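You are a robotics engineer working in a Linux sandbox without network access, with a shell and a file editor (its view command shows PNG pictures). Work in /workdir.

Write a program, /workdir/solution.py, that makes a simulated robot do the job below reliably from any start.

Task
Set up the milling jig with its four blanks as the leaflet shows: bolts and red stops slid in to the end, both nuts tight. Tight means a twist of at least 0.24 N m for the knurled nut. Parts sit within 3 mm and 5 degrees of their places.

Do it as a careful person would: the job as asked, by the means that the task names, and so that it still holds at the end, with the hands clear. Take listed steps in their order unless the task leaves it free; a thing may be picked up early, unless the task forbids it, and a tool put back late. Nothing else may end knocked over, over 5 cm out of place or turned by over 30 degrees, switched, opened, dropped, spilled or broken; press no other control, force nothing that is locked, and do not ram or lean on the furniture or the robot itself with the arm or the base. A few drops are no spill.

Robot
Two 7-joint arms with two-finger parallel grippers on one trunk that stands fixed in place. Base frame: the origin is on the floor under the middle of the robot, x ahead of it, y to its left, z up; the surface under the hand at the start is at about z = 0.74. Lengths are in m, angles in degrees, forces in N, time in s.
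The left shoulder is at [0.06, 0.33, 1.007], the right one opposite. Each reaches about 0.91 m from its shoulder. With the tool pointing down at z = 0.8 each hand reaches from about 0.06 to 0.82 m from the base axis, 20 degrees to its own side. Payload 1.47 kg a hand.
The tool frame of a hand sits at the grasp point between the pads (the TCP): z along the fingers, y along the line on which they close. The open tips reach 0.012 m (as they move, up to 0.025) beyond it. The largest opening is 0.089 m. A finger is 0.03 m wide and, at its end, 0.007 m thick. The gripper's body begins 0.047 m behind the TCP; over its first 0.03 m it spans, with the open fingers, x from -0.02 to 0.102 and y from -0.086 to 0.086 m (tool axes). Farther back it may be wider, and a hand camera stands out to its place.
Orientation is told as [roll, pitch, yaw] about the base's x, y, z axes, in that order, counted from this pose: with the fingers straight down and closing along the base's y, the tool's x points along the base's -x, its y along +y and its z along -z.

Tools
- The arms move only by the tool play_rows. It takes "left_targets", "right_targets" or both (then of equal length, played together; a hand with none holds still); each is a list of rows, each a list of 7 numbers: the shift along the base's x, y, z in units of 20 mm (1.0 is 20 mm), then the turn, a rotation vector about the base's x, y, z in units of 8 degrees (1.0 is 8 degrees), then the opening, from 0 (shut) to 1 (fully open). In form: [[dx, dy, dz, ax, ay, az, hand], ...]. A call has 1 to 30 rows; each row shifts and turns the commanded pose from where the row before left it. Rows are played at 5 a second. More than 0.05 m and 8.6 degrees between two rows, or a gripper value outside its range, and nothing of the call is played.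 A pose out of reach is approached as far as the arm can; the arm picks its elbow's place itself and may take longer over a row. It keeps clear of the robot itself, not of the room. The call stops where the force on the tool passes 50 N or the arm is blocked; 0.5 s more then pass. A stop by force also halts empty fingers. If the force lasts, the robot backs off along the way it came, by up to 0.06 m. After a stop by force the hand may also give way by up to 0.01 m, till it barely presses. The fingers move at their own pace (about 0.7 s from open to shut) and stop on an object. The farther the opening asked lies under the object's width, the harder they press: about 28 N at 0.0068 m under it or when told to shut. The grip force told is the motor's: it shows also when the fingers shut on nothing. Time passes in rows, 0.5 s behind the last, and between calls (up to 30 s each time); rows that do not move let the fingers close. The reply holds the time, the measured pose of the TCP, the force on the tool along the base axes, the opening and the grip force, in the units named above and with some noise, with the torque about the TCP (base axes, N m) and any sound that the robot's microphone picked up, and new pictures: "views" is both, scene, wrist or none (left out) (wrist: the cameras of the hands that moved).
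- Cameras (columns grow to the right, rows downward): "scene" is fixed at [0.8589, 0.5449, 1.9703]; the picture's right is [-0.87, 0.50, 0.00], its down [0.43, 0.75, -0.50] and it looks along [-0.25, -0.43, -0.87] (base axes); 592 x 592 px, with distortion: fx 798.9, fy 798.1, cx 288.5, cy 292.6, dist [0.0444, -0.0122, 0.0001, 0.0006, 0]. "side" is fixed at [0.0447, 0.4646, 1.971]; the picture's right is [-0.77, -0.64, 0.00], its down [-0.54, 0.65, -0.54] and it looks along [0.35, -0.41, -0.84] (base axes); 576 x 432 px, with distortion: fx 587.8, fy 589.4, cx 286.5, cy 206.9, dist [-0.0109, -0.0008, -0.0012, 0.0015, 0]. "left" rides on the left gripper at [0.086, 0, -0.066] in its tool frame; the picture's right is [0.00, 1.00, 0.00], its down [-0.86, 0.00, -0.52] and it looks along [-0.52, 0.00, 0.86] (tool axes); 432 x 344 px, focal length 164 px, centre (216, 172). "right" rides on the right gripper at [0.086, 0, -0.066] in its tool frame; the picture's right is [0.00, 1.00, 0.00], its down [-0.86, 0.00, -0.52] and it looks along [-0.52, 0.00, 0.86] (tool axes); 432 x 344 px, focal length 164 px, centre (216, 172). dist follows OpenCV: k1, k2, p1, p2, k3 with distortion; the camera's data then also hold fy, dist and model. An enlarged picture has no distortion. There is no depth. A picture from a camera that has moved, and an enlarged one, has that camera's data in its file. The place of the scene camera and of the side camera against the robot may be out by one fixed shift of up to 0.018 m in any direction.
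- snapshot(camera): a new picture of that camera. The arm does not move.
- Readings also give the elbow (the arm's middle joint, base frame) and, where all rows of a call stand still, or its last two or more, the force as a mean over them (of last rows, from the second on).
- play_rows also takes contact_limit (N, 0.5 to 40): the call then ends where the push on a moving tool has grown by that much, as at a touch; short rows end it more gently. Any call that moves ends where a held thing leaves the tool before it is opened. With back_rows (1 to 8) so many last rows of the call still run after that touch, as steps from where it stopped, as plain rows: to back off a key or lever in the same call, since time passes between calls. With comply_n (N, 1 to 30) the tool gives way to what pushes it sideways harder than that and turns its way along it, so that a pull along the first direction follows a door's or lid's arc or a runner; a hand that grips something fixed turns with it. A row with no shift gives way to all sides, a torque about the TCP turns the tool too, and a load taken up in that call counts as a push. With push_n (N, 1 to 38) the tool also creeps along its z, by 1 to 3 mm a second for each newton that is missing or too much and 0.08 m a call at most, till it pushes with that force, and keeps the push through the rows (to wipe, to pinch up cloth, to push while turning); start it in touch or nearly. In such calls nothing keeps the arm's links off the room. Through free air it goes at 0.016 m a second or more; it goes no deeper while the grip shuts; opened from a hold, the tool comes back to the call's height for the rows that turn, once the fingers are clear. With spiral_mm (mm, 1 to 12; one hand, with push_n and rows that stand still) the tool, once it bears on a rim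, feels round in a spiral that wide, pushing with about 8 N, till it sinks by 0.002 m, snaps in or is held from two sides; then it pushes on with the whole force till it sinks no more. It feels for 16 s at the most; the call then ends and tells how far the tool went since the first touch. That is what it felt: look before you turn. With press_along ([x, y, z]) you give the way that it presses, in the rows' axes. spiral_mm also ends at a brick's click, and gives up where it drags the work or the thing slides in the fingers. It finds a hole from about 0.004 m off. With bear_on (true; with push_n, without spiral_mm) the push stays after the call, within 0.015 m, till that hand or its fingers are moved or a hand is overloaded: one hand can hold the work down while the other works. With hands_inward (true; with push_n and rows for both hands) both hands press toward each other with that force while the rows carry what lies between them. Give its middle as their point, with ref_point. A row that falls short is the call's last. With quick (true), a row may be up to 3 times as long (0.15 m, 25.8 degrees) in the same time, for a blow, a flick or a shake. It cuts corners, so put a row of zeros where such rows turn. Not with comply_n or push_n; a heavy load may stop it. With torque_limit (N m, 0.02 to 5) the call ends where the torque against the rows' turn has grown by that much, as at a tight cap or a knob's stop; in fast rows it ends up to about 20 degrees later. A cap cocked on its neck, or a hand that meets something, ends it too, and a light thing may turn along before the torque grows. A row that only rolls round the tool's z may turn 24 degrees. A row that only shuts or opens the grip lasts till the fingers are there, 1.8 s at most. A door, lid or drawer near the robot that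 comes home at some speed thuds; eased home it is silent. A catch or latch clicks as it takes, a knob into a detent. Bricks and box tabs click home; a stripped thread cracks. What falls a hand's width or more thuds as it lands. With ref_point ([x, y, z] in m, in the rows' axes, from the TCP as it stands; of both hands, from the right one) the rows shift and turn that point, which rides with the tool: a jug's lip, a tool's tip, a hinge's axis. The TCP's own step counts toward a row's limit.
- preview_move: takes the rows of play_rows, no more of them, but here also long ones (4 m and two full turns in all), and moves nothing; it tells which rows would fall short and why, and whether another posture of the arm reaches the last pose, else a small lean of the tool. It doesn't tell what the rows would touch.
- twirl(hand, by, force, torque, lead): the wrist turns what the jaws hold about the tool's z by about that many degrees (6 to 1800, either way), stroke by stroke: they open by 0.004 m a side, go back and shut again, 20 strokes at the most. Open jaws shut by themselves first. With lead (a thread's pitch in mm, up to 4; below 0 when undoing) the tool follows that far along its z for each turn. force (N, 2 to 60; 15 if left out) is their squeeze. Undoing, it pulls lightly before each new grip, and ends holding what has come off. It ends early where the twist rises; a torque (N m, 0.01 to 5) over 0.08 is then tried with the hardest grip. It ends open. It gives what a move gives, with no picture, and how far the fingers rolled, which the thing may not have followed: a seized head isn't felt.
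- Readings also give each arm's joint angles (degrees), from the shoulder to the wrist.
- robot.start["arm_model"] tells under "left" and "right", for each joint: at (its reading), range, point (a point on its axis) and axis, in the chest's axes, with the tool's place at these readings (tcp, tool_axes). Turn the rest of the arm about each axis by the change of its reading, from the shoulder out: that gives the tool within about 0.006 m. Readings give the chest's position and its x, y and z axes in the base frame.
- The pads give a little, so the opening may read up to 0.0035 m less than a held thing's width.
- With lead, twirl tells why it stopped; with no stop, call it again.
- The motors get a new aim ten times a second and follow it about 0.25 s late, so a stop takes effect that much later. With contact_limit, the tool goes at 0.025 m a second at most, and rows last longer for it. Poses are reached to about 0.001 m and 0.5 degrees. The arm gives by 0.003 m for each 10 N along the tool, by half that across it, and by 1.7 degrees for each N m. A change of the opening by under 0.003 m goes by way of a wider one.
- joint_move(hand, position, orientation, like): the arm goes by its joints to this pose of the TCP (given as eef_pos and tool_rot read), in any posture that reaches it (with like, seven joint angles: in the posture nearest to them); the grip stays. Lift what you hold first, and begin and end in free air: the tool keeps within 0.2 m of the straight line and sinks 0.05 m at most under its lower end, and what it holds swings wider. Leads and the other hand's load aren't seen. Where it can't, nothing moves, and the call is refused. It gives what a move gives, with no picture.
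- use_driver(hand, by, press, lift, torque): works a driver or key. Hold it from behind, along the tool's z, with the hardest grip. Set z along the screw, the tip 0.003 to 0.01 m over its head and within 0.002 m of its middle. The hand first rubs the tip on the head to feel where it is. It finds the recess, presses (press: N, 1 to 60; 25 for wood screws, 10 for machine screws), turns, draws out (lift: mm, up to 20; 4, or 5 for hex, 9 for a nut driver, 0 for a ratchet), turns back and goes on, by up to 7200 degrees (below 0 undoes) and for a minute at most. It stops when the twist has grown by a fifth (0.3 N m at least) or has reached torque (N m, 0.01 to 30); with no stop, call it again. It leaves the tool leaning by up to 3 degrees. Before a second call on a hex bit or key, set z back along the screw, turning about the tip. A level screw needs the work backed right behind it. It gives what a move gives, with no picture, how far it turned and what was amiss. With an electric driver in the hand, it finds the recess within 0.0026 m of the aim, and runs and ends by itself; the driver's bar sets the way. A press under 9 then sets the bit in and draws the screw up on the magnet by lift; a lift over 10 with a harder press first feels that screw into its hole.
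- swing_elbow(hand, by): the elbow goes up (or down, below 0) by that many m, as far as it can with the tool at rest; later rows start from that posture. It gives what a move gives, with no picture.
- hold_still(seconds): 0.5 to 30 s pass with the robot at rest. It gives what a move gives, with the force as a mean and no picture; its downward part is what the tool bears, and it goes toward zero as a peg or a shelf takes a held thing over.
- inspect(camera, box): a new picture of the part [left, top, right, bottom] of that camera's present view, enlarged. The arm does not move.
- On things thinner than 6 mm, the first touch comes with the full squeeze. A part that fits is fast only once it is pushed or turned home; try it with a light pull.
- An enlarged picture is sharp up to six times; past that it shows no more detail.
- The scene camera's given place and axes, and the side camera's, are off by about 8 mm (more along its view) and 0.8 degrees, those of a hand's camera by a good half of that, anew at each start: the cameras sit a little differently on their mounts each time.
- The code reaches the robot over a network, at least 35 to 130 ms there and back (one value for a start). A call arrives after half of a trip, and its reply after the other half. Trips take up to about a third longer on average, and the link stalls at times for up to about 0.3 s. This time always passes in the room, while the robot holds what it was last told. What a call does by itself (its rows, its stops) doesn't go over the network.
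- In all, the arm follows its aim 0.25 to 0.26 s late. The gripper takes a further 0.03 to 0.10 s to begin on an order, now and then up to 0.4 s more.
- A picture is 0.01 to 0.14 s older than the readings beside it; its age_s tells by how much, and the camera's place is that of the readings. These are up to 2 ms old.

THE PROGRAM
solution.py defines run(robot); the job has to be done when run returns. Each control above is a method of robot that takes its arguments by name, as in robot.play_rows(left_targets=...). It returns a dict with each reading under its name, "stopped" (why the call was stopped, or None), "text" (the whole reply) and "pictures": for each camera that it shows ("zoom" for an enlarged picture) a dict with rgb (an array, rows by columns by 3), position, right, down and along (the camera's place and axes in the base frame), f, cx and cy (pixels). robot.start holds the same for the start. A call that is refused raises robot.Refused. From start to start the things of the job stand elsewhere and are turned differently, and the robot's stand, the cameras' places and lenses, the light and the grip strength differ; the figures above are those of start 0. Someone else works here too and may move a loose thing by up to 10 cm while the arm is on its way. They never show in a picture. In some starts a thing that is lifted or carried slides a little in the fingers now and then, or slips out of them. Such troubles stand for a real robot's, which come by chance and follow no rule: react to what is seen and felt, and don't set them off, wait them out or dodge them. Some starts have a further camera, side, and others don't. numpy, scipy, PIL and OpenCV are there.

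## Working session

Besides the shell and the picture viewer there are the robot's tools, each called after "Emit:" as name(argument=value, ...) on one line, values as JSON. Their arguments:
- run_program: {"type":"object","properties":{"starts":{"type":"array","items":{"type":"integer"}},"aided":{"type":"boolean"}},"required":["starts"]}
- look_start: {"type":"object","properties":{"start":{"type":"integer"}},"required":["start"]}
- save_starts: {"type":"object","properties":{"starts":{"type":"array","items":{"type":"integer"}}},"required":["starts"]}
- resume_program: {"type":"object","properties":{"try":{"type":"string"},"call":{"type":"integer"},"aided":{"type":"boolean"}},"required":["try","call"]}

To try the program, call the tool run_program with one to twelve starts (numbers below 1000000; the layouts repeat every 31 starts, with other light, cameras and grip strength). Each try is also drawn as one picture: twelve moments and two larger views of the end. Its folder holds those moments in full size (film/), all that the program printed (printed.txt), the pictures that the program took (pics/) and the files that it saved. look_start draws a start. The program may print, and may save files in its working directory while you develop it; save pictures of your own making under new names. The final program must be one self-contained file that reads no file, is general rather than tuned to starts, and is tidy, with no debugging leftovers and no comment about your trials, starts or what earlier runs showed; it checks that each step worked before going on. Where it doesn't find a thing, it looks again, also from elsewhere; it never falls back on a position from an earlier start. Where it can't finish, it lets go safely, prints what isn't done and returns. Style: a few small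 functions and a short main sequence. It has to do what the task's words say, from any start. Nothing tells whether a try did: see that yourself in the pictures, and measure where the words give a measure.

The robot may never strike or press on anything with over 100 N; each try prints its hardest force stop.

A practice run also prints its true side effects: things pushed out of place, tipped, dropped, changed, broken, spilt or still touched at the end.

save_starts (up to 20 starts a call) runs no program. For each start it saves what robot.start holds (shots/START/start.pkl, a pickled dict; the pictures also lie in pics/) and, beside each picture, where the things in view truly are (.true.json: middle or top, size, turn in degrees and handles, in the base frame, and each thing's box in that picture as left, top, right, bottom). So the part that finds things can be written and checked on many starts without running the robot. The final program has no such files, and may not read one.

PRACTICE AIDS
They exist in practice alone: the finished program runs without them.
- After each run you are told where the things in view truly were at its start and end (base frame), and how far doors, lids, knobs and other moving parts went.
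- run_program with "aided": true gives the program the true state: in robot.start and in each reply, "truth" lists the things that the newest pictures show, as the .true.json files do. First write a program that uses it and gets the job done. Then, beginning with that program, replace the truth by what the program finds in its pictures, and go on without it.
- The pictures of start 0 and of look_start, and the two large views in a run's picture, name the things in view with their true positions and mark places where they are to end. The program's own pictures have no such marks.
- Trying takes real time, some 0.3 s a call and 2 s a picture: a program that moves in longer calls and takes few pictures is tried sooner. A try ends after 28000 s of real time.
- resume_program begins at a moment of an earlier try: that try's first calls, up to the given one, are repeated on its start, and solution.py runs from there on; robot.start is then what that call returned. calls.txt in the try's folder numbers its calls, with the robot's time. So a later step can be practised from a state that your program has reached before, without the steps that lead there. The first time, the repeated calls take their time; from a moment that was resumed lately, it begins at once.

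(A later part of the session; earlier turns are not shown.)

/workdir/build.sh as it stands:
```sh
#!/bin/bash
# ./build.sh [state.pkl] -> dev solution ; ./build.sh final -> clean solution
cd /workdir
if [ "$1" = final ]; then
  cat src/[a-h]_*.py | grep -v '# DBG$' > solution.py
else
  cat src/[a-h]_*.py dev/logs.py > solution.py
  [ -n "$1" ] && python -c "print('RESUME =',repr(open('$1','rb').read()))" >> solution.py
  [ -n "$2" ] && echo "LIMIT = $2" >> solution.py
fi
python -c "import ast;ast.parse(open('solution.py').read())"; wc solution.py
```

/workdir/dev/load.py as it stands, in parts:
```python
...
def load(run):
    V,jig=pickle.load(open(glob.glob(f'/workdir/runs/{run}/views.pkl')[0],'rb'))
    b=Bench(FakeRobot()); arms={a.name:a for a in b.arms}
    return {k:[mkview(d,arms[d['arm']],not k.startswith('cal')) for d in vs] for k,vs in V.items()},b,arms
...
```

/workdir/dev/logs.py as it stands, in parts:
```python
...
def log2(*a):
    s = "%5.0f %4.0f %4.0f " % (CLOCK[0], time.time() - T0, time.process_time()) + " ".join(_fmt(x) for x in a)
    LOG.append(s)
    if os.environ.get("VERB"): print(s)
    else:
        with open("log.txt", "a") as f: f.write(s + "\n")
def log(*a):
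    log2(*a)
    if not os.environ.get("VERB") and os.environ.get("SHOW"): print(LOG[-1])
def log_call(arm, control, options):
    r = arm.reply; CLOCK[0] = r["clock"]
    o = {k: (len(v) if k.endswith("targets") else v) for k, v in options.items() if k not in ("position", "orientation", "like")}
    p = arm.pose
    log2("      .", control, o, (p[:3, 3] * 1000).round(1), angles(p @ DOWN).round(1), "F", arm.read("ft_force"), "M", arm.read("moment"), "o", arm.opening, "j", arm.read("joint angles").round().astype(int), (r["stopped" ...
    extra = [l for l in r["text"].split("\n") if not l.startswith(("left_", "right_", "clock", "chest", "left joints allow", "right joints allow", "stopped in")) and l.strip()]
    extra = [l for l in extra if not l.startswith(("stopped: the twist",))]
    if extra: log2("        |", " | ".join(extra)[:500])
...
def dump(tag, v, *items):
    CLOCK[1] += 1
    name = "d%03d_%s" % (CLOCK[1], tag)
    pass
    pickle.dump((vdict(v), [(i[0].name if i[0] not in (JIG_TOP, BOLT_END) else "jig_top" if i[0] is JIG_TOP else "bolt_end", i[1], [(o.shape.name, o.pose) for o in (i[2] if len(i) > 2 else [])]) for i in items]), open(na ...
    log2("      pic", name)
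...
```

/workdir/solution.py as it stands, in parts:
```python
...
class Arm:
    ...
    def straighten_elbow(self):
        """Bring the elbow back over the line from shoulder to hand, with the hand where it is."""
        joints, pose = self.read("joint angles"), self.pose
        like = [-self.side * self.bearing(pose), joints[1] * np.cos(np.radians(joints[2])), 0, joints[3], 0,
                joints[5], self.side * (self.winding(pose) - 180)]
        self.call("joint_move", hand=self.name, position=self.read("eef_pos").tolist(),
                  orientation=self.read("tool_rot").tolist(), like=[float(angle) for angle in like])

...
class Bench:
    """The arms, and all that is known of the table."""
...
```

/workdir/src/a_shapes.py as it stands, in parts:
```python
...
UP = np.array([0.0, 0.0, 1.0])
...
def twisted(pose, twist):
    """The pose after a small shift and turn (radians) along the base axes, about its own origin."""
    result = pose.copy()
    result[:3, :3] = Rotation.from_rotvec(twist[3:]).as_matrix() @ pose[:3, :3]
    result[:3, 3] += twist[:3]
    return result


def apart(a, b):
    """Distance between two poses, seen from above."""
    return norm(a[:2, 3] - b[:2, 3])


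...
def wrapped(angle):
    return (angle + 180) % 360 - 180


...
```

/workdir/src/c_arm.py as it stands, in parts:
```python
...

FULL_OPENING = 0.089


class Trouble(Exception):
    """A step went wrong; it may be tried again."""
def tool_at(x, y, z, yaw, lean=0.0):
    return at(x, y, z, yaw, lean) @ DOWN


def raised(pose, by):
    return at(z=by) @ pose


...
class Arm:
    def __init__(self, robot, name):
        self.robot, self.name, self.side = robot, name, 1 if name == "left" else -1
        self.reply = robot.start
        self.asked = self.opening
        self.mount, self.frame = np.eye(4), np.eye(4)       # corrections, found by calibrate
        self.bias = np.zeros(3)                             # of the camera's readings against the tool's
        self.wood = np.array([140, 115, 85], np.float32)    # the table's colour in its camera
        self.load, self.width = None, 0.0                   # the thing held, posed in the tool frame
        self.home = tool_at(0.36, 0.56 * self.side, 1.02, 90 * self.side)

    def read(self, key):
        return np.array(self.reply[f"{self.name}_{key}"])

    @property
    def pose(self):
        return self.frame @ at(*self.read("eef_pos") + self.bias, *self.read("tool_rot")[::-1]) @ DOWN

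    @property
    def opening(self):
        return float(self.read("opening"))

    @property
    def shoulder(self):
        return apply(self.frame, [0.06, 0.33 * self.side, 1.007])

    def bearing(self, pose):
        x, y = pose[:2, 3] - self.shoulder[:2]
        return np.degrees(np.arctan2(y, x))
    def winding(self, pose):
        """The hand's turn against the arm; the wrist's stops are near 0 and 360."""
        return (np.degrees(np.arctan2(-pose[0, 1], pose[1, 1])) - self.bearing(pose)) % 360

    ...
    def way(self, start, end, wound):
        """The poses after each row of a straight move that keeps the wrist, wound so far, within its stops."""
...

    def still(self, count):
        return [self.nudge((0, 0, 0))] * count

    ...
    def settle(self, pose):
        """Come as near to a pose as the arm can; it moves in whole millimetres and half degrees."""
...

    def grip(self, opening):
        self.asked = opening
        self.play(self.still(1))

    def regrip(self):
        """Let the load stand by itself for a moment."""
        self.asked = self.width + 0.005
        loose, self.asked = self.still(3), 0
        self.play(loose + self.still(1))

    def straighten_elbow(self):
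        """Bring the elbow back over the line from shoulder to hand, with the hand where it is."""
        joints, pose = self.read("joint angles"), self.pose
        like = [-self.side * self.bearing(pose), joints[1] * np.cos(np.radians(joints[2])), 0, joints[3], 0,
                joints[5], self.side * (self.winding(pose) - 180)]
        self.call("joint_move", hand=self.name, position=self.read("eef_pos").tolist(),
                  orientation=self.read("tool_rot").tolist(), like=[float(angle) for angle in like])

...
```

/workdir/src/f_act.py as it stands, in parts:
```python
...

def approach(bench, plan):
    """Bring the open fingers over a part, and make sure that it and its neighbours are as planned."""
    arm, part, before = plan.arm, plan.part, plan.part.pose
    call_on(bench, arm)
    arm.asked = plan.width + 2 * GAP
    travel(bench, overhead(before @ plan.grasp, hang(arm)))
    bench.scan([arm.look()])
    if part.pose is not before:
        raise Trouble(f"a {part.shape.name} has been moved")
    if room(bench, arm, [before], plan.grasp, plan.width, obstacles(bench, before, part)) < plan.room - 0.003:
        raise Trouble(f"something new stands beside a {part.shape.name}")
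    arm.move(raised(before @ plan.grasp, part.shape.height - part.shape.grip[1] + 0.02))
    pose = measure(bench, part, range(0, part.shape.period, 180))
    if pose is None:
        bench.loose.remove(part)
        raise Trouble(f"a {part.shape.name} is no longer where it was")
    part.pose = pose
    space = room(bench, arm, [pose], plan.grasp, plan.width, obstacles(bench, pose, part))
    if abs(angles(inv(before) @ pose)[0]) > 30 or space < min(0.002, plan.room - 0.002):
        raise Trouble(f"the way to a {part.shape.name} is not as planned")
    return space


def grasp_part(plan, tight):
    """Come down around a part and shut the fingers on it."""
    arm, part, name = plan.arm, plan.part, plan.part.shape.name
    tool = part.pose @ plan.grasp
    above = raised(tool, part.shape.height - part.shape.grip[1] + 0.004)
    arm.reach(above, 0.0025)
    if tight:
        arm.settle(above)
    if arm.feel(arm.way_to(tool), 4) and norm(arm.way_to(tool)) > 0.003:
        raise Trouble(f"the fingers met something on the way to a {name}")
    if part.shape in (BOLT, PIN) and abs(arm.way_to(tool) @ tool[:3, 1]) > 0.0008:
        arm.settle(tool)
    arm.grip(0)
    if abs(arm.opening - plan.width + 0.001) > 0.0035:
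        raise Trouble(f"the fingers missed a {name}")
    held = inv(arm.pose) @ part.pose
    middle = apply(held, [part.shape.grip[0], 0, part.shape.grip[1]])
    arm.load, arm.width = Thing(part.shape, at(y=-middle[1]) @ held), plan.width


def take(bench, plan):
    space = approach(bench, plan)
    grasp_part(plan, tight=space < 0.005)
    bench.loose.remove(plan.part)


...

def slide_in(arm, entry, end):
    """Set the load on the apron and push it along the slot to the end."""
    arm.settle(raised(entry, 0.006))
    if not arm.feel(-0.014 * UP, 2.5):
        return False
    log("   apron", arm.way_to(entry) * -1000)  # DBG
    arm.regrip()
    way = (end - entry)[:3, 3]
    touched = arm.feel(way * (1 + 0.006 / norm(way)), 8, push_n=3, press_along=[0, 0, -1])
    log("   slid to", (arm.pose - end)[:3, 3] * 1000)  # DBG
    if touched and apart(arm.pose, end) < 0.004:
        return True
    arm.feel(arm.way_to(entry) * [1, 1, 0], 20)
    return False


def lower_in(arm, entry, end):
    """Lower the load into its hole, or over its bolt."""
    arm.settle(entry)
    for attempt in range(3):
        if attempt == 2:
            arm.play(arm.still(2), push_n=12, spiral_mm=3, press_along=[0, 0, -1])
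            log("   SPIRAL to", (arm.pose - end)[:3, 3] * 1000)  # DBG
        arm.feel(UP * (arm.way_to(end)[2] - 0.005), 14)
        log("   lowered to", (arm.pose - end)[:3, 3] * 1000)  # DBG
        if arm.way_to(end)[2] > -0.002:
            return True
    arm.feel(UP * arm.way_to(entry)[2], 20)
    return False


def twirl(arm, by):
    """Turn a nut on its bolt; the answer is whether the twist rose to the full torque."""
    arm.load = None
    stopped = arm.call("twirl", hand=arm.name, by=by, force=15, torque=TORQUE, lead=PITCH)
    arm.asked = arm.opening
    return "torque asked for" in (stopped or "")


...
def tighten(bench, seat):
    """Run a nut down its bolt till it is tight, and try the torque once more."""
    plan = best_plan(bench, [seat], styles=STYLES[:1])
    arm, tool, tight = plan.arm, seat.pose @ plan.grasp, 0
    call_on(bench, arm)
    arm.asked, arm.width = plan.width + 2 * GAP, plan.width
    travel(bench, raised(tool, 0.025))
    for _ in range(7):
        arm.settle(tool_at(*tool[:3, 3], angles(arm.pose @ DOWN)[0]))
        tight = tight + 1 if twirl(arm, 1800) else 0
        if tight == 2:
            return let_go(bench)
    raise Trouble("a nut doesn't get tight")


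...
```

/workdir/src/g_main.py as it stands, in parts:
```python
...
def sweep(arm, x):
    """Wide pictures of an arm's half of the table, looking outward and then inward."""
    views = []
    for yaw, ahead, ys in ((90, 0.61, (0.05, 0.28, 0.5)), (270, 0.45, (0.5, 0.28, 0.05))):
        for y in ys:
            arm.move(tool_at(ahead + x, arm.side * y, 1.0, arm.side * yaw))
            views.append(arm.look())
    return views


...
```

```bash
cd /workdir && python - <<'EOF'
def sub(f,a,b,n=1):
    s=open(f).read(); assert s.count(a)>=1,(f,a); open(f,'w').write(s.replace(a,b) if n==0 else s.replace(a,b,n))
def between(f,a,b,new):
    s=open(f).read(); i=s.index(a); j=s.index(b,i); open(f,'w').write(s[:i]+new+s[j:])
sub('src/a_shapes.py','''def apart(a, b):''','''def twist_between(a, b):
    return np.r_[(b - a)[:3, 3], Rotation.from_matrix(b[:3, :3] @ a[:3, :3].T).as_rotvec()]


def apart(a, b):''')
sub('src/c_arm.py','''FULL_OPENING = 0.089
''','''FULL_OPENING = 0.089
ROW_UNITS = np.array([0.02] * 3 + [np.radians(8)] * 3)
''')
sub('src/c_arm.py','''        self.home = tool_at''','''        self.scatter, self.readings = np.zeros(6), 1        # from the pose read to the pose commanded
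        self.home = tool_at''')
sub('src/c_arm.py','''    @property
    def opening(self):''','''    @property
    def aim(self):
        """The commanded pose; the tool comes to rest a little off it, differently each time."""
        return twisted(self.pose, self.scatter)

    @property
    def opening(self):''')
between('src/c_arm.py','    def still(self, count):','    def grip(self, opening):','''    def row(self, twist=(0,) * 6):
        step = (twist / ROW_UNITS).reshape(2, 3) @ self.frame[:3, :3]
        return step.ravel().tolist() + [min(1.0, self.asked / FULL_OPENING)]

    def rows(self, *poses):
        rows, last, wound = [], self.aim, 180 + self.side * self.read("joint angles")[6]
        for goal in poses:
            for pose in self.way(last, goal, wound + wrapped(self.winding(last) - wound)):
                rows.append(self.row(twist_between(last, pose)))
                last, wound = pose, wound + wrapped(self.winding(pose) - wound)
        return rows

    def call(self, control, **options):
        """Use a control of the robot; the answer is why it was stopped, or None."""
        try:
            self.reply = getattr(self.robot, control)(**options)
        except self.robot.Refused as refusal:
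            raise Trouble(f"the {self.name} arm refused: {refusal}") from None
        log_call(self, control, options)  # DBG
        self.scatter, self.readings = np.zeros(6), 1
        return self.reply["stopped"]

    def follow(self, aim, readings, rows):
        """Keep track of the commanded pose through these rows, as a mean over the readings."""
        for row in rows:
            aim = twisted(aim, (np.reshape(row[:6], (2, 3)) @ self.frame[:3, :3].T).ravel() * ROW_UNITS)
        scatter = twist_between(self.pose, aim) * [1, 1, 0, 1, 1, 1]
        log2("        scatter", (scatter * [1e3, 1e3, 1e3, 57, 57, 57]).round(1), readings)  # DBG
        if norm(scatter[:3]) < 0.0025 and norm(scatter[3:]) < 0.02:
            moved = np.any(np.array(rows)[:, :6])
            self.scatter, self.readings = scatter * (1 - moved / (readings + 1)), min(6, readings + moved)

    def play(self, rows, **options):
        for first in range(0, len(rows), 30):
            aim, readings, batch = self.aim, self.readings, rows[first:first + 30]
            stopped = self.call("play_rows", **{f"{self.name}_targets": batch}, **options)
            if self.load and self.opening < self.width - 0.006:
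                name, self.load = self.load.shape.name, None
                raise Trouble(f"a {name} slipped out of the {self.name} hand")
            if stopped:
                return stopped
            self.follow(aim, readings, batch)

    def move(self, *poses):
        """Move through free air."""
        stopped = self.play(self.rows(*poses) + [self.row()])
        if stopped:
            raise Trouble(f"the {self.name} arm was stopped: {stopped}")

    def feel(self, shift, force):
        """Move slowly, and more so at both ends; the answer is whether the tool touched something."""
        count = int(norm(shift) / 0.0015) + 1
        marks = [mark for mark in range(count + 1) if mark <= 9 or mark >= count - 7 or mark % 20 == 0]
        rows = [self.row(np.r_[shift * step / count, 0, 0, 0]) for step in np.diff(marks)]
        return self.play(rows, contact_limit=force) is not None

    def way_to(self, pose):
        return (pose - self.aim)[:3, 3]

    def reach(self, pose):
        for _ in range(3):
            if norm(self.way_to(pose)) < 0.004 and norm(pose - self.pose) < 0.03:
                return
            self.move(pose)
        raise Trouble(f"the {self.name} arm doesn't get to its place")

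''')
between('src/c_arm.py','    def grip(self, opening):','    def straighten_elbow','''    def grip(self, opening):
        self.asked = opening
        self.play([self.row()])

    def regrip(self, shift):
        """Let the load stand by itself for a moment, grip it again and shift it."""
        self.asked = self.width + 0.005
        loose, self.asked = [self.row()] * 3, 0
        self.play(loose + [self.row(), self.row(np.r_[shift, 0, 0, 0])])

''')
between('src/f_act.py','def grasp_part(plan, tight):','    arm.grip(0)','''def grasp_part(plan):
    """Come down around a part and shut the fingers on it."""
    arm, part, name = plan.arm, plan.part, plan.part.shape.name
    tool = part.pose @ plan.grasp
    arm.reach(raised(tool, part.shape.height - part.shape.grip[1] + 0.004))
    if arm.feel(arm.way_to(tool), 4) and norm(arm.way_to(tool)) > 0.003:
        raise Trouble(f"the fingers met something on the way to a {name}")
''')
sub('src/f_act.py','''    space = approach(bench, plan)
    grasp_part(plan, tight=space < 0.005)
''','''    approach(bench, plan)
    grasp_part(plan)
''')
sub('src/f_act.py','''is not as planned")
    return space
''','''is not as planned")
''')
between('src/f_act.py','def slide_in(arm, entry, end):','def twirl(arm, by):','''def slide_in(arm, entry, end):
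    """Set the load on the apron and push it along the slot; where it meets the mouth, try beside that."""
    arm.move(raised(entry, 0.006))
    if not arm.feel(-0.014 * UP, 2.5):
        return False
    log("   apron", arm.way_to(entry) * -1000)  # DBG
    along = (end - entry)[:3, 3] / apart(entry, end)
    across, shift = np.cross(UP, along), -0.0012 * UP
    for sidestep in (0.0007, -0.0014, 0.0021, -0.0028, 0):
        arm.regrip(shift)
        touched = arm.feel(along * (arm.way_to(end) @ along + 0.006), 7)
        log("   slid to", (arm.pose - end)[:3, 3] * 1000)  # DBG
        if touched and apart(arm.pose, end) < 0.004:
            return True
        if shift[2]:
            across *= np.sign(arm.way_to(end) @ across)
        arm.feel(along * (arm.way_to(entry) @ along), 20)
        shift = across * sidestep
    return False


def lower_in(arm, entry, end):
    """Lower the load into its hole, or over its bolt; where it stays on the rim, feel round for the way."""
    arm.move(entry)
    for attempt in range(3):
        if attempt == 2:
            arm.play([arm.row()] * 2, push_n=12, spiral_mm=3, press_along=[0, 0, -1])
            log("   SPIRAL to", (arm.pose - end)[:3, 3] * 1000)  # DBG
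        arm.feel(UP * (arm.way_to(end)[2] - 0.006), 12)
        log("   lowered to", (arm.pose - end)[:3, 3] * 1000)  # DBG
        if arm.way_to(end)[2] > -0.002:
            return True
    arm.feel(UP * arm.way_to(entry)[2], 20)
    return False


''')
sub('src/f_act.py','arm.settle(tool_at(','arm.move(tool_at(')
EOF
grep -n "settle\|still(\|nudge" src/*.py; ./build.sh runs/013_start1/state_00126.8.pkl 6
```

```text
 1487  8643 83542 solution.py
```

Emit:
resume_program(try="013_start1", call=66)

```text
start 1: the program ran to its end; ended at 346 s after 121 calls; force stops 0; side effects: none; picture: runs/016_start1/film.png
truly, at the start (base frame, m): bronze liner middle [0.293, 0.4, 0.757], turned 17.0 degrees; flanged blank middle [0.662, 0.146, 0.771], turned -23.0 degrees; bronze liner middle [0.432, 0.446, 0.757], turned -71.0 degrees; flanged blank middle [0.72, 0.577, 0.771], turned 94.0 degrees; bronze liner middle [0.412, 0.091, 0.757], turned 123.0 degrees; flanged blank middle [0.765, 0.481, 0.771], turned -164.0 degrees; bronze liner middle [0.463, 0.337, 0.757], turned 46.0 degrees; flanged blank middle [0.675, 0.292, 0.771], turned -59.0 degrees; slot bolt middle [0.685, -0.188, 0.79], turned -66.0 degrees; slot stop middle [0.663, -0.034, 0.76], turned 164.0 degrees; bridge clamp middle [0.421, -0.099, 0.747], turned -180.0 degrees; thick washer middle [0.654, -0.279, 0.744], turned -142.0 degrees; slot bolt middle [0.621, -0.182, 0.79], turned -99.0 degrees; slot stop middle [0.788, -0.228, 0.76], turned 63.0 degrees; bridge clamp middle [0.6, -0.257, 0.747], turned 85.0 degrees; thick washer middle [0.545, -0.306, 0.744], turned 159.0 degrees
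truly, at the end (base frame, m): bronze liner middle [0.293, 0.4, 0.757], turned 17.0 degrees; flanged blank middle [0.662, 0.146, 0.771], turned -23.0 degrees; bronze liner middle [0.432, 0.446, 0.757], turned -71.0 degrees; flanged blank middle [0.72, 0.577, 0.771], turned 94.0 degrees; bronze liner middle [0.59, -0.085, 0.777], turned 114.0 degrees; flanged blank middle [0.765, 0.481, 0.771], turned -164.0 degrees; bronze liner middle [0.463, 0.337, 0.757], turned 46.0 degrees; flanged blank middle [0.675, 0.292, 0.771], turned -59.0 degrees; slot bolt middle [0.59, -0.04, 0.81], turned -90.0 degrees; slot stop middle [0.554, 0.14, 0.78], turned -89.0 degrees; bridge clamp middle [0.421, -0.099, 0.747], turned -180.0 degrees; thick washer middle [0.654, -0.279, 0.744], turned -142.0 degrees; slot bolt middle [0.59, 0.14, 0.81], turned -90.0 degrees; slot stop middle [0.554, -0.04, 0.78], turned -90.0 degrees; bridge clamp middle [0.6, -0.257, 0.747], turned 85.0 degrees; thick washer middle [0.545, -0.306, 0.744], turned 159.0 degrees
The jig is set up.
```

```bash
cd /workdir; python dev/brief.py 016;  grep "scatter" runs/016_start1/log.txt | cut -c17-200 | head -70; grep -B3 -A12 apron runs/016_start1/log.txt | grep -v scatter | cut -c1-200 | head -50
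```

```text
== 016_start1
   0 bolt   r r7.0 L0 w10 s0 |m -0.0,0.3 0d q0.76 |h -0.2,-0.0,0.0 -0,0,0 q0.69/0.64/0.55 j0.4 q0.79 apr 0.1,-1.5,0.1 sli 0.6,-0.6,-0.1 |m 0.1,-0.5 -6d q0.68
 160 stop   r r6.3 L0 w11 s0 |m 0.1,-0.3 -0d q0.72 |h -0.6,0.1,1.5 -0,0,0 q0.50/0.50/0.42 j0.2 q0.84 apr 0.4,2.8,-1.0 sli -44.6,3.2,-1.0 sli -44.6,1.1,-2.0 sli -45.4,3.7,-2.0 sli -44.7,0.8,-2.3 sli -45.2,3.6,-1.4 |h -1.2,0.2,0.0 0,0,0 q0.55/0.50/0.45 j0.2 q0.80 apr -0.5,-0.2,-1.5 sli -42.5,0.1,-1.7 sli 2.2,0.1,-2.3 |m 0.6,-1.4 -2d q0.64
 232 stop   r r7.0 L36 w16 s5 ASIDE |m 0.1,-0.7 1d q0.65 |h 2.9,1.2,-0.0 -0,0,0 q0.54/0.54/0.49 set -0.0,0.5,2.2
 259 stop   l r7.0 L0 w11 s0 |m 0.2,1.3 -0d q0.69 |h -0.5,-0.5,-0.0 0,0,0 q0.51/0.48/0.39 j0.5 q0.87 apr -0.2,-0.7,0.7 sli 0.3,-0.3,0.6 |m 0.2,-0.1 -0d q0.61
 292 pin    l r7.0 L0 w16 s0 |m -0.5,-0.4 0d q0.79 |h -0.4,0.1,0.0 -0,0,-0 q0.67/0.63/0.57 j0.4 q0.89 low 0.5,-0.0,0.3 |m -0.0,-0.4 -0d q0.76
 317 liner  l r7.0 L0 w44 s0 |m 0.6,-0.1 0d q0.82 |h -0.1,0.1,0.0 0,0,0 q0.74/0.71/0.64 j0.4 q0.85 low 0.6,-0.8,0.4 |m -0.2,-0.3 -0d q0.90
end   346  283   15 
        scatter [ 0.2 -1.   0.  -0.3  0.1  0.2] 1
        scatter [ 0.4 -1.5 -0.  -0.2 -0.2  0.1] 2
        scatter [-0.3 -0.6 -0.  -0.2 -0.2  0. ] 3
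        scatter [-0.9  0.4  0.  -0.1 -0.1  0. ] 4
        scatter [-0.6  0.2  0.  -0.1 -0.1  0. ] 5
        scatter [-1.7 -2.3 -0.   0.   0.1 -0.2] 5
        scatter [ 0.3  1.4 -0.   0.  -0.   0.3] 1
        scatter [-0.1  1.3  0.   0.  -0.   0.3] 2
        scatter [-0.  -0.5 -0.   0.1  0.1 -0. ] 1
        scatter [-0.2  1.   0.   0.4  0.2 -0. ] 1
        scatter [ 0.6  0.7 -0.  -0.   0.  -0. ] 1
        scatter [-1.1  1.3 -0.  -0.2  0.  -0.1] 2
        scatter [ 0.3  0.5 -0.  -0.2  0.  -0.1] 3
        scatter [ 0.6  0.3  0.  -0.2  0.  -0.2] 4
        scatter [-0.8 -0.   0.  -0.2  0.  -0.1] 5
        scatter [-0.7 -0.  -0.  -0.1  0.  -0.1] 6
        scatter [-1.2  0.9  0.  -0.  -0.   0.2] 6
        scatter [-0.7  2.9  0.  -0.  -0.   0.2] 6
        scatter [ 0.5 -1.2 -0.  -0.  -0.  -0. ] 1
        scatter [-0.  -0.1 -0.  -0.   0.1  0. ] 1
        scatter [-1.5  1.1  0.  -0.   0.1  0. ] 1
        scatter [ 0.1  0.1  0.  -0.   0.   0. ] 2
        scatter [-0.2 -1.  -0.   0.  -0.1 -0. ] 1
        scatter [ 0.1 -0.2  0.  -0.   0.   0. ] 2
        scatter [ 0.3  0.3  0.  -0.2  0.5  0. ] 1
        scatter [-0.1  0.6  0.  -0.1  0.2  0.1] 2
        scatter [ 0.1 -0.6  0.  -0.   0.  -0.1] 1
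        scatter [ 0.4  0.2 -0.  -0.   0.  -0. ] 2
        scatter [-3.2 -0.2 -0.  -0.1  0.2  0. ] 1
        scatter [ 2.1  0.6  0.  -0.1 -0.  -0.2] 1
        scatter [ 1.1 -1.7  0.  -0.1 -0.  -0.2] 2
        scatter [ 1.4 -0.6  0.  -0.1 -0.  -0.2] 3
        scatter [-0.1 -0.1 -0.  -0.   0.1  0. ] 1
        scatter [ 0.2  0.7  0.   0.1  0.  -0. ] 1
        scatter [ 1.3  0.   0.   0.   0.  -0. ] 2
        scatter [-0.4  1.1  0.   0.1  0.  -0. ] 1
        scatter [-0.2  2.  -0.  -0.1 -0.   0. ] 1
        scatter [ 1.6 -0.   0.   0.3 -0.4  0.1] 2
        scatter [-0.5  0.1 -0.   0.1 -0.1  0.1] 3
        scatter [-0.8 -0.   0.   0.1 -0.1  0.2] 4
        scatter [-0.3 -0.7 -0.  -0.  -0.   0.2] 5
        scatter [-0.6 -0.6  0.  -0.1  0.   0.1] 6
        scatter [ 1.7  0.4  0.   0.1  0.  -0.1] 6
        scatter [ 1.1  0.2 -0.  -0.1 -0.2 -0. ] 6
        scatter [ 0.6  1.   0.  -0.3  0.   0. ] 6
        scatter [-0.1  0.1  0.   0.   0.   0. ] 1
        scatter [ 0.  -0.9  0.   0.  -0.  -0. ] 1
        scatter [-0.4  1.5  0.  -0.   0.4 -0.1] 2
        scatter [ 1.1  1.4  0.   0.  -0.   0.1] 1
        scatter [-1.  -0.8 -0.   0.1 -0.1  0.1] 2
        scatter [-0.3 -0.4  0.   0.  -0.  -0.3] 3
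        scatter [-0.2 -0.8  0.   0.  -0.  -0.2] 4
        scatter [-0.2 -0.6 -0.   0.  -0.   0.3] 5
        scatter [-0.4 -0.8 -0.  -0.1  0.  -0.1] 5
        scatter [ 1.4  0.2  0.  -0.2  0.  -0.1] 6
        scatter [ 0.2  1.4 -0.  -0.1  0.  -0.1] 6
        scatter [-0.1  0.1 -0.   0.   0.1  0. ] 1
        scatter [-0.6 -0.   0.   0.2  0.1  0.3] 1
        scatter [-1.6  0.6  0.  -0.   0.  -0. ] 1
        scatter [ 1.6  0.4 -0.  -0.3 -0.   0.4] 2
        scatter [-0.2 -1.3  0.  -0.1  0.  -0.1] 3
        scatter [ 0.4 -1.4 -0.  -0.1  0.2 -0.1] 4
        scatter [ 0.2  0.1  0.  -0.1  0.1 -0.1] 5
        scatter [ 0.1  0.2 -0.  -0.1  0.1 -0.1] 6
        scatter [-0.3 -0.5 -0.  -0.2 -0.2  0.4] 6
        scatter [ 0.3 -0.2  0.  -0.2 -0.2  0.4] 6
        scatter [-0.5 -0.8  0.  -0.1  0.  -0.1] 6
        scatter [ 0.1 -0.   0.   0.   0.   0. ] 1
        scatter [ 1.1  0.4  0.   0.  -0.  -0. ] 1
        scatter [ 1.8  0.4  0.   0.2  0.2 -0. ] 2
  147   24    4       . play_rows {'right_targets': 2} [511.7 -46.4 823.9] [170.1  -0.1  -0.2] F [ 0.3  0.4 -1.3] M [-0.02 -0.01  0.01] o 0.01 j [ 37  23  -5 112   3  45  40] 
  149   27    4       . play_rows {'right_targets': 10, 'contact_limit': 2.5} [511.7 -46.6 818.6] [170.1  -0.1  -0.2] F [1.  0.3 0.1] M [-0.03 -0.02  0.03] o 0.01 j [ 37  23  -5 112   3  44  40] stopp
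  149   27    4    apron [ 0.0893 -1.4714  0.1064]
  151   29    4       . play_rows {'right_targets': 5} [511.7 -46.1 818.6] [170.1  -0.   -0.1] F [-0.3 -1.1  2.2] M [-0.06  0.03  0.04] o 0.01 j [ 37  23  -5 112   3  45  40] 
  157   36    4       . play_rows {'right_targets': 19, 'contact_limit': 7} [591.2 -45.8 818.3] [170.2  -0.5  -0.2] F [-1.7  1.6  3.2] M [ 0.01  0.06 -0.03] o 0.01 j [32 36 -5 93  4 52 36] stopped in 
  157   36    4    slid to [ 0.5909 -0.6269 -0.1415]
  158   38    4       . play_rows {'right_targets': 1} [591.4 -46.8 816.8] [170.2  -0.2   0.2] F [ 0.   0.  -0.1] M [0.02 0.04 0.01] o 0.0199 j [33 36 -5 93  4 52 36] 
  160   40    4       . play_rows {'right_targets': 5} [590.7 -47.5 912.3] [170.2  -0.2   0.2] F [ 0.  -0.2  0.3] M [ 0.01 -0.02  0.01] o 0.0199 j [33 29 -5 87  3 65 36] 
  160   41    5    measure bolt [ 0.0757 -0.4919  0.    ] -6 0.6771
  160   41    5       pic d004_measure_bolt
  160   41    5 PLAN stop   right room  6.3 from [ 0.663 -0.039] yaw -106 lean  0 w 11 shift 0 psi 228 -> [0.554 0.135] yaw   -0 psi 316 
  164   44    5       . play_rows {'right_targets': 13} [668.  -26.9 912.3] [-105.5    0.2   -0. ] F [-0.3  0.5 -1.1] M [ 0.06  0.02 -0.01] o 0.0212 j [ 22  49   9  55  -7  77 -45] 
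--
  179   65    6       . play_rows {'right_targets': 2} [486.9 136.1 816.3] [0.4 0.2 0. ] F [-0.1 -0.1 -1. ] M [0.01 0.   0.  ] o 0.0117 j [  27   45   29   82  -24   59 -120] 
  181   67    6       . play_rows {'right_targets': 10, 'contact_limit': 2.5} [487.8 137.7 809.3] [0.4 0.2 0. ] F [ 0.4  0.1 -0.2] M [ 0.   -0.04  0.02] o 0.0117 j [  27   46   29   82  -24   58 -119]
  181   67    6    apron [ 0.3924  2.8098 -0.9679]
  183   69    6       . play_rows {'right_targets': 5} [487.8 137.8 809.2] [0.4 0.1 0. ] F [-1.1 -1.6  2.2] M [ 0.01  0.   -0.03] o 0.0117 j [  27   46   29   82  -24   58 -119] 
  185   71    6       . play_rows {'right_targets': 18, 'contact_limit': 7} [493.8 138.1 809.3] [ 0.4  0.3 -0.1] F [-1.8 -1.1  2.7] M [-0.03 -0.02 -0.02] o 0.0117 j [  27   47   29   80  -24   60 -120
  185   71    6    slid to [-44.6068   3.1881  -0.9715]
  187   74    6       . play_rows {'right_targets': 5, 'contact_limit': 20} [488.9 137.  808.9] [ 0.4  0.2 -0.1] F [ 2.  -0.7  1.7] M [ 0.02 -0.1  -0.01] o 0.0117 j [  27   46   29   81  -24   59 -120
  189   76    6       . play_rows {'right_targets': 5} [488.1 136.7 808.4] [ 0.4  0.2 -0.1] F [ 0.2  0.1 -0.6] M [-0.02  0.03 -0.03] o 0.0117 j [  27   46   29   82  -24   58 -119] 
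  190   78    6       . play_rows {'right_targets': 18, 'contact_limit': 7} [493.8 136.  808.3] [ 0.4  0.2 -0.1] F [ 0.1 -1.   0.4] M [ 0.    0.05 -0.05] o 0.0117 j [  27   47   29   80  -24   59 -120
  190   78    6    slid to [-44.6117   1.0883  -1.9717]
  192   80    6       . play_rows {'right_targets': 5, 'contact_limit': 20} [487.6 137.  808.4] [ 0.4  0.3 -0.1] F [-0.7  0.3  0.2] M [-0.02  0.02  0.02] o 0.0117 j [  27   46   29   81  -24   59 -119
--
  214  109    7       . play_rows {'right_targets': 2} [485.1 135.3 815.6] [0.4 0.2 0.1] F [1.1 0.7 0.1] M [-0.02 -0.01 -0.02] o 0.0117 j [  26   45   30   83  -24   59 -119] 
  216  111    7       . play_rows {'right_targets': 10, 'contact_limit': 2.5} [486.  134.5 809.1] [0.4 0.2 0.1] F [-0.1 -0.4  0.9] M [-0.01  0.05 -0.02] o 0.0117 j [  26   46   30   83  -24   58 -119]
  216  111    7    apron [-0.4882 -0.2019 -1.4928]
  218  113    7       . play_rows {'right_targets': 5} [486.1 134.6 809. ] [0.4 0.1 0.1] F [-0.1 -0.5  1.8] M [-0.04 -0.02  0.01] o 0.0117 j [  26   46   29   83  -24   58 -119] 
  220  116    7       . play_rows {'right_targets': 18, 'contact_limit': 7} [495.  134.8 808.9] [0.5 0.2 0.1] F [-1.2  0.5  2.4] M [ 0.02 -0.06  0.04] o 0.0117 j [  26   47   29   81  -24   59 -120] s
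  220  116    7    slid to [-42.4877   0.0931  -1.6982]
  222  119    7       . play_rows {'right_targets': 6, 'contact_limit': 20} [486.3 134.1 808.8] [0.5 0.2 0. ] F [ 1.3 -0.1  2. ] M [ 0.   -0.07 -0.03] o 0.0117 j [  26   46   30   83  -24   58 -119] 
  224  121    7       . play_rows {'right_targets': 5} [485.1 133.7 807.8] [0.5 0.2 0. ] F [ 0.5 -0.2  0.2] M [-0.03 -0.07 -0.04] o 0.0117 j [  26   46   30   83  -24   58 -119] 
  229  126    7       . play_rows {'right_targets': 18, 'contact_limit': 7} [539.7 134.8 808.3] [0.5 0.6 0. ] F [-1.1  0.7  0.8] M [ 0.    0.01 -0.01] o 0.0117 j [  27   54   28   67  -24   65 -125] s
  229  126    7    slid to [ 2.2121  0.1024 -2.3252]
  230  127    7       . play_rows {'right_targets': 1} [540.1 133.7 807.2] [ 0.5  0.6 -0.1] F [1.  1.1 0.6] M [-0.02 -0.02 -0.02] o 0.0216 j [  27   54   28   68  -24   64 -125] 
--
  281  194   11       . play_rows {'left_targets': 2} [487.8 -45.4 815.6] [-0.7  0.   0.1] F [-0.1 -0.1 -0.7] M [-0.01  0.01 -0.02] o 0.0115 j [  23   30   20  104  -13   48 -131] 
  283  197   11       . play_rows {'left_targets': 10, 'contact_limit': 2.5} [487.8 -44.7 809.5] [-0.7  0.   0.2] F [-0.9 -0.2  0.5] M [0.04 0.02 0.  ] o 0.0115 j [  23   31   20  104  -14   48 -131] 
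  283  197   11    apron [-0.1524 -0.6827  0.7382]
  285  199   11       . play_rows {'left_targets': 5} [487.9 -44.8 809.3] [-0.7 -0.1  0.2] F [-0.9  0.2  2.9] M [ 0.   -0.04  0.04] o 0.0115 j [  23   31   20  104  -14   48 -131] 
  290  206   11       . play_rows {'left_targets': 18, 'contact_limit': 7} [539.3 -44.6 809.4] [-0.6  0.   0.2] F [-1.7  0.6  3.5] M [0.05 0.02 0.02] o 0.0115 j [  22   38   19   92  -14   52 -134] st
  290  206   11    slid to [ 0.3496 -0.3035  0.5968]
  290  207   11       . play_rows {'left_targets': 1} [539.9 -44.6 807.6] [-0.9 -0.1  0. ] F [0.3 1.  1. ] M [-0.01  0.02  0.02] o 0.0216 j [  22   38   19   93  -14   52 -134] 
  292  209   11       . play_rows {'left_targets': 5} [541.5 -45.1 911. ] [-0.9 -0.1  0. ] F [ 0.4 -0.3 -0.1] M [0.02 0.01 0.03] o 0.0216 j [  21   31   22   86  -12   65 -136] 
  292  210   11    measure stop [ 0.2114 -0.0558  0.    ] -0.1717 0.6093
  292  210   11       pic d016_measure_stop
  292  210   12 PLAN pin    left  room  7.0 from [ 0.462 -0.193] yaw  130 lean  0 w 16 shift 0 psi 182 -> [0.55  0.045] yaw  150 psi 180 
  297  214   12       . play_rows {'left_targets': 19} [ 460.4 -192.9  913.6] [129.6  -0.3  -0.2] F [ 1.   0.5 -0.4] M [-0.03  0.    0.02] o 0.0253 j [50 41  3 67 -2 72  3] 
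```

```bash
cd /workdir && cat src/[a-h]_*.py dev/logs.py > solution.py && cat >> solution.py <<'EOF'
def run(robot):
    b = Bench(robot); l, a = b.arms
    l.move(l.home)
    a.move(tool_at(0.49, 0.10, 0.97, 0 - 30)); a.straighten_elbow()
    rng = np.random.default_rng(0); D = []
    cum = [a.pose]
    def go(tag, rows, **o):
        for r in rows: cum[0] = twisted(cum[0], np.array(r[:6]) * ROW_UNITS)
        st = a.call("play_rows", right_targets=rows, **o)
        D.append((tag, cum[0], a.pose, a.read("joint angles"), a.reply["clock"], st))
    def to(tag, goal, still=1):
        ps = a.way(cum[0], goal, 180 + a.side * a.read("joint angles")[6]); rows = []; last = cum[0]
        for p in ps: rows.append(a.row(twist_between(last, p))); last = p
        go(tag, rows + [a.row()] * still)
    for base, yaw in (((0.487, 0.135), -5), ((0.511, -0.045), -170)):
      to("first", tool_at(*base, 0.97, -90)); to("first", tool_at(*base, 0.97, yaw))
      for k in range(6):
        t = rng.uniform(0, 6.28)
        to("away", tool_at(base[0] + .08 * np.cos(t), base[1] + .08 * np.sin(t), 0.99, yaw - 20))
        to("over", tool_at(*base, 0.97, yaw))
        go("still", [a.row()])
        to("down", tool_at(*base, 0.94, yaw))
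        go("feel", [a.row([0, 0, -.0014, 0, 0, 0])] * 4, contact_limit=5)
        go("still", [a.row()])
        go("back", [a.row([-.0015, 0, 0, 0, 0, 0])] * 3, contact_limit=5)
        go("fwd", [a.row([.0015, 0, 0, 0, 0, 0])] * 3, contact_limit=5)
        go("fwd", [a.row([.0015, 0, 0, 0, 0, 0])] * 3, contact_limit=5)
    pickle.dump((D, robot.start["arm_model"], a.reply["text"], list(a.reply)), open("D.pkl", "wb"))
EOF
```

```text
(no output)
```

Emit:
run_program(starts=[1], aided=true)

```text
start 1: the program ran to its end; ended at 142 s after 115 calls; force stops 0; side effects: none; picture: runs/017_start1/film.png
truly, at the start (base frame, m): bronze liner middle [0.293, 0.4, 0.757], turned 17.0 degrees; flanged blank middle [0.662, 0.146, 0.771], turned -23.0 degrees; bronze liner middle [0.432, 0.446, 0.757], turned -71.0 degrees; flanged blank middle [0.72, 0.577, 0.771], turned 94.0 degrees; bronze liner middle [0.412, 0.091, 0.757], turned 123.0 degrees; flanged blank middle [0.765, 0.481, 0.771], turned -164.0 degrees; bronze liner middle [0.463, 0.337, 0.757], turned 46.0 degrees; flanged blank middle [0.675, 0.292, 0.771], turned -59.0 degrees; slot bolt middle [0.685, -0.188, 0.79], turned -66.0 degrees; slot stop middle [0.663, -0.034, 0.76], turned 164.0 degrees; bridge clamp middle [0.421, -0.099, 0.747], turned -180.0 degrees; thick washer middle [0.654, -0.279, 0.744], turned -142.0 degrees; slot bolt middle [0.621, -0.182, 0.79], turned -99.0 degrees; slot stop middle [0.788, -0.228, 0.76], turned 63.0 degrees; bridge clamp middle [0.6, -0.257, 0.747], turned 85.0 degrees; thick washer middle [0.545, -0.306, 0.744], turned 159.0 degrees
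truly, at the end (base frame, m): bronze liner middle [0.293, 0.4, 0.757], turned 17.0 degrees; flanged blank middle [0.662, 0.146, 0.771], turned -23.0 degrees; bronze liner middle [0.432, 0.446, 0.757], turned -71.0 degrees; flanged blank middle [0.72, 0.577, 0.771], turned 94.0 degrees; bronze liner middle [0.412, 0.091, 0.757], turned 123.0 degrees; flanged blank middle [0.765, 0.481, 0.771], turned -164.0 degrees; bronze liner middle [0.463, 0.337, 0.757], turned 46.0 degrees; flanged blank middle [0.675, 0.292, 0.771], turned -59.0 degrees; slot bolt middle [0.685, -0.188, 0.79], turned -66.0 degrees; slot stop middle [0.663, -0.034, 0.76], turned 164.0 degrees; bridge clamp middle [0.421, -0.099, 0.747], turned -180.0 degrees; thick washer middle [0.654, -0.279, 0.744], turned -142.0 degrees; slot bolt middle [0.621, -0.182, 0.79], turned -99.0 degrees; slot stop middle [0.788, -0.228, 0.76], turned 63.0 degrees; bridge clamp middle [0.6, -0.257, 0.747], turned 85.0 degrees; thick washer middle [0.545, -0.306, 0.744], turned 159.0 degrees
```

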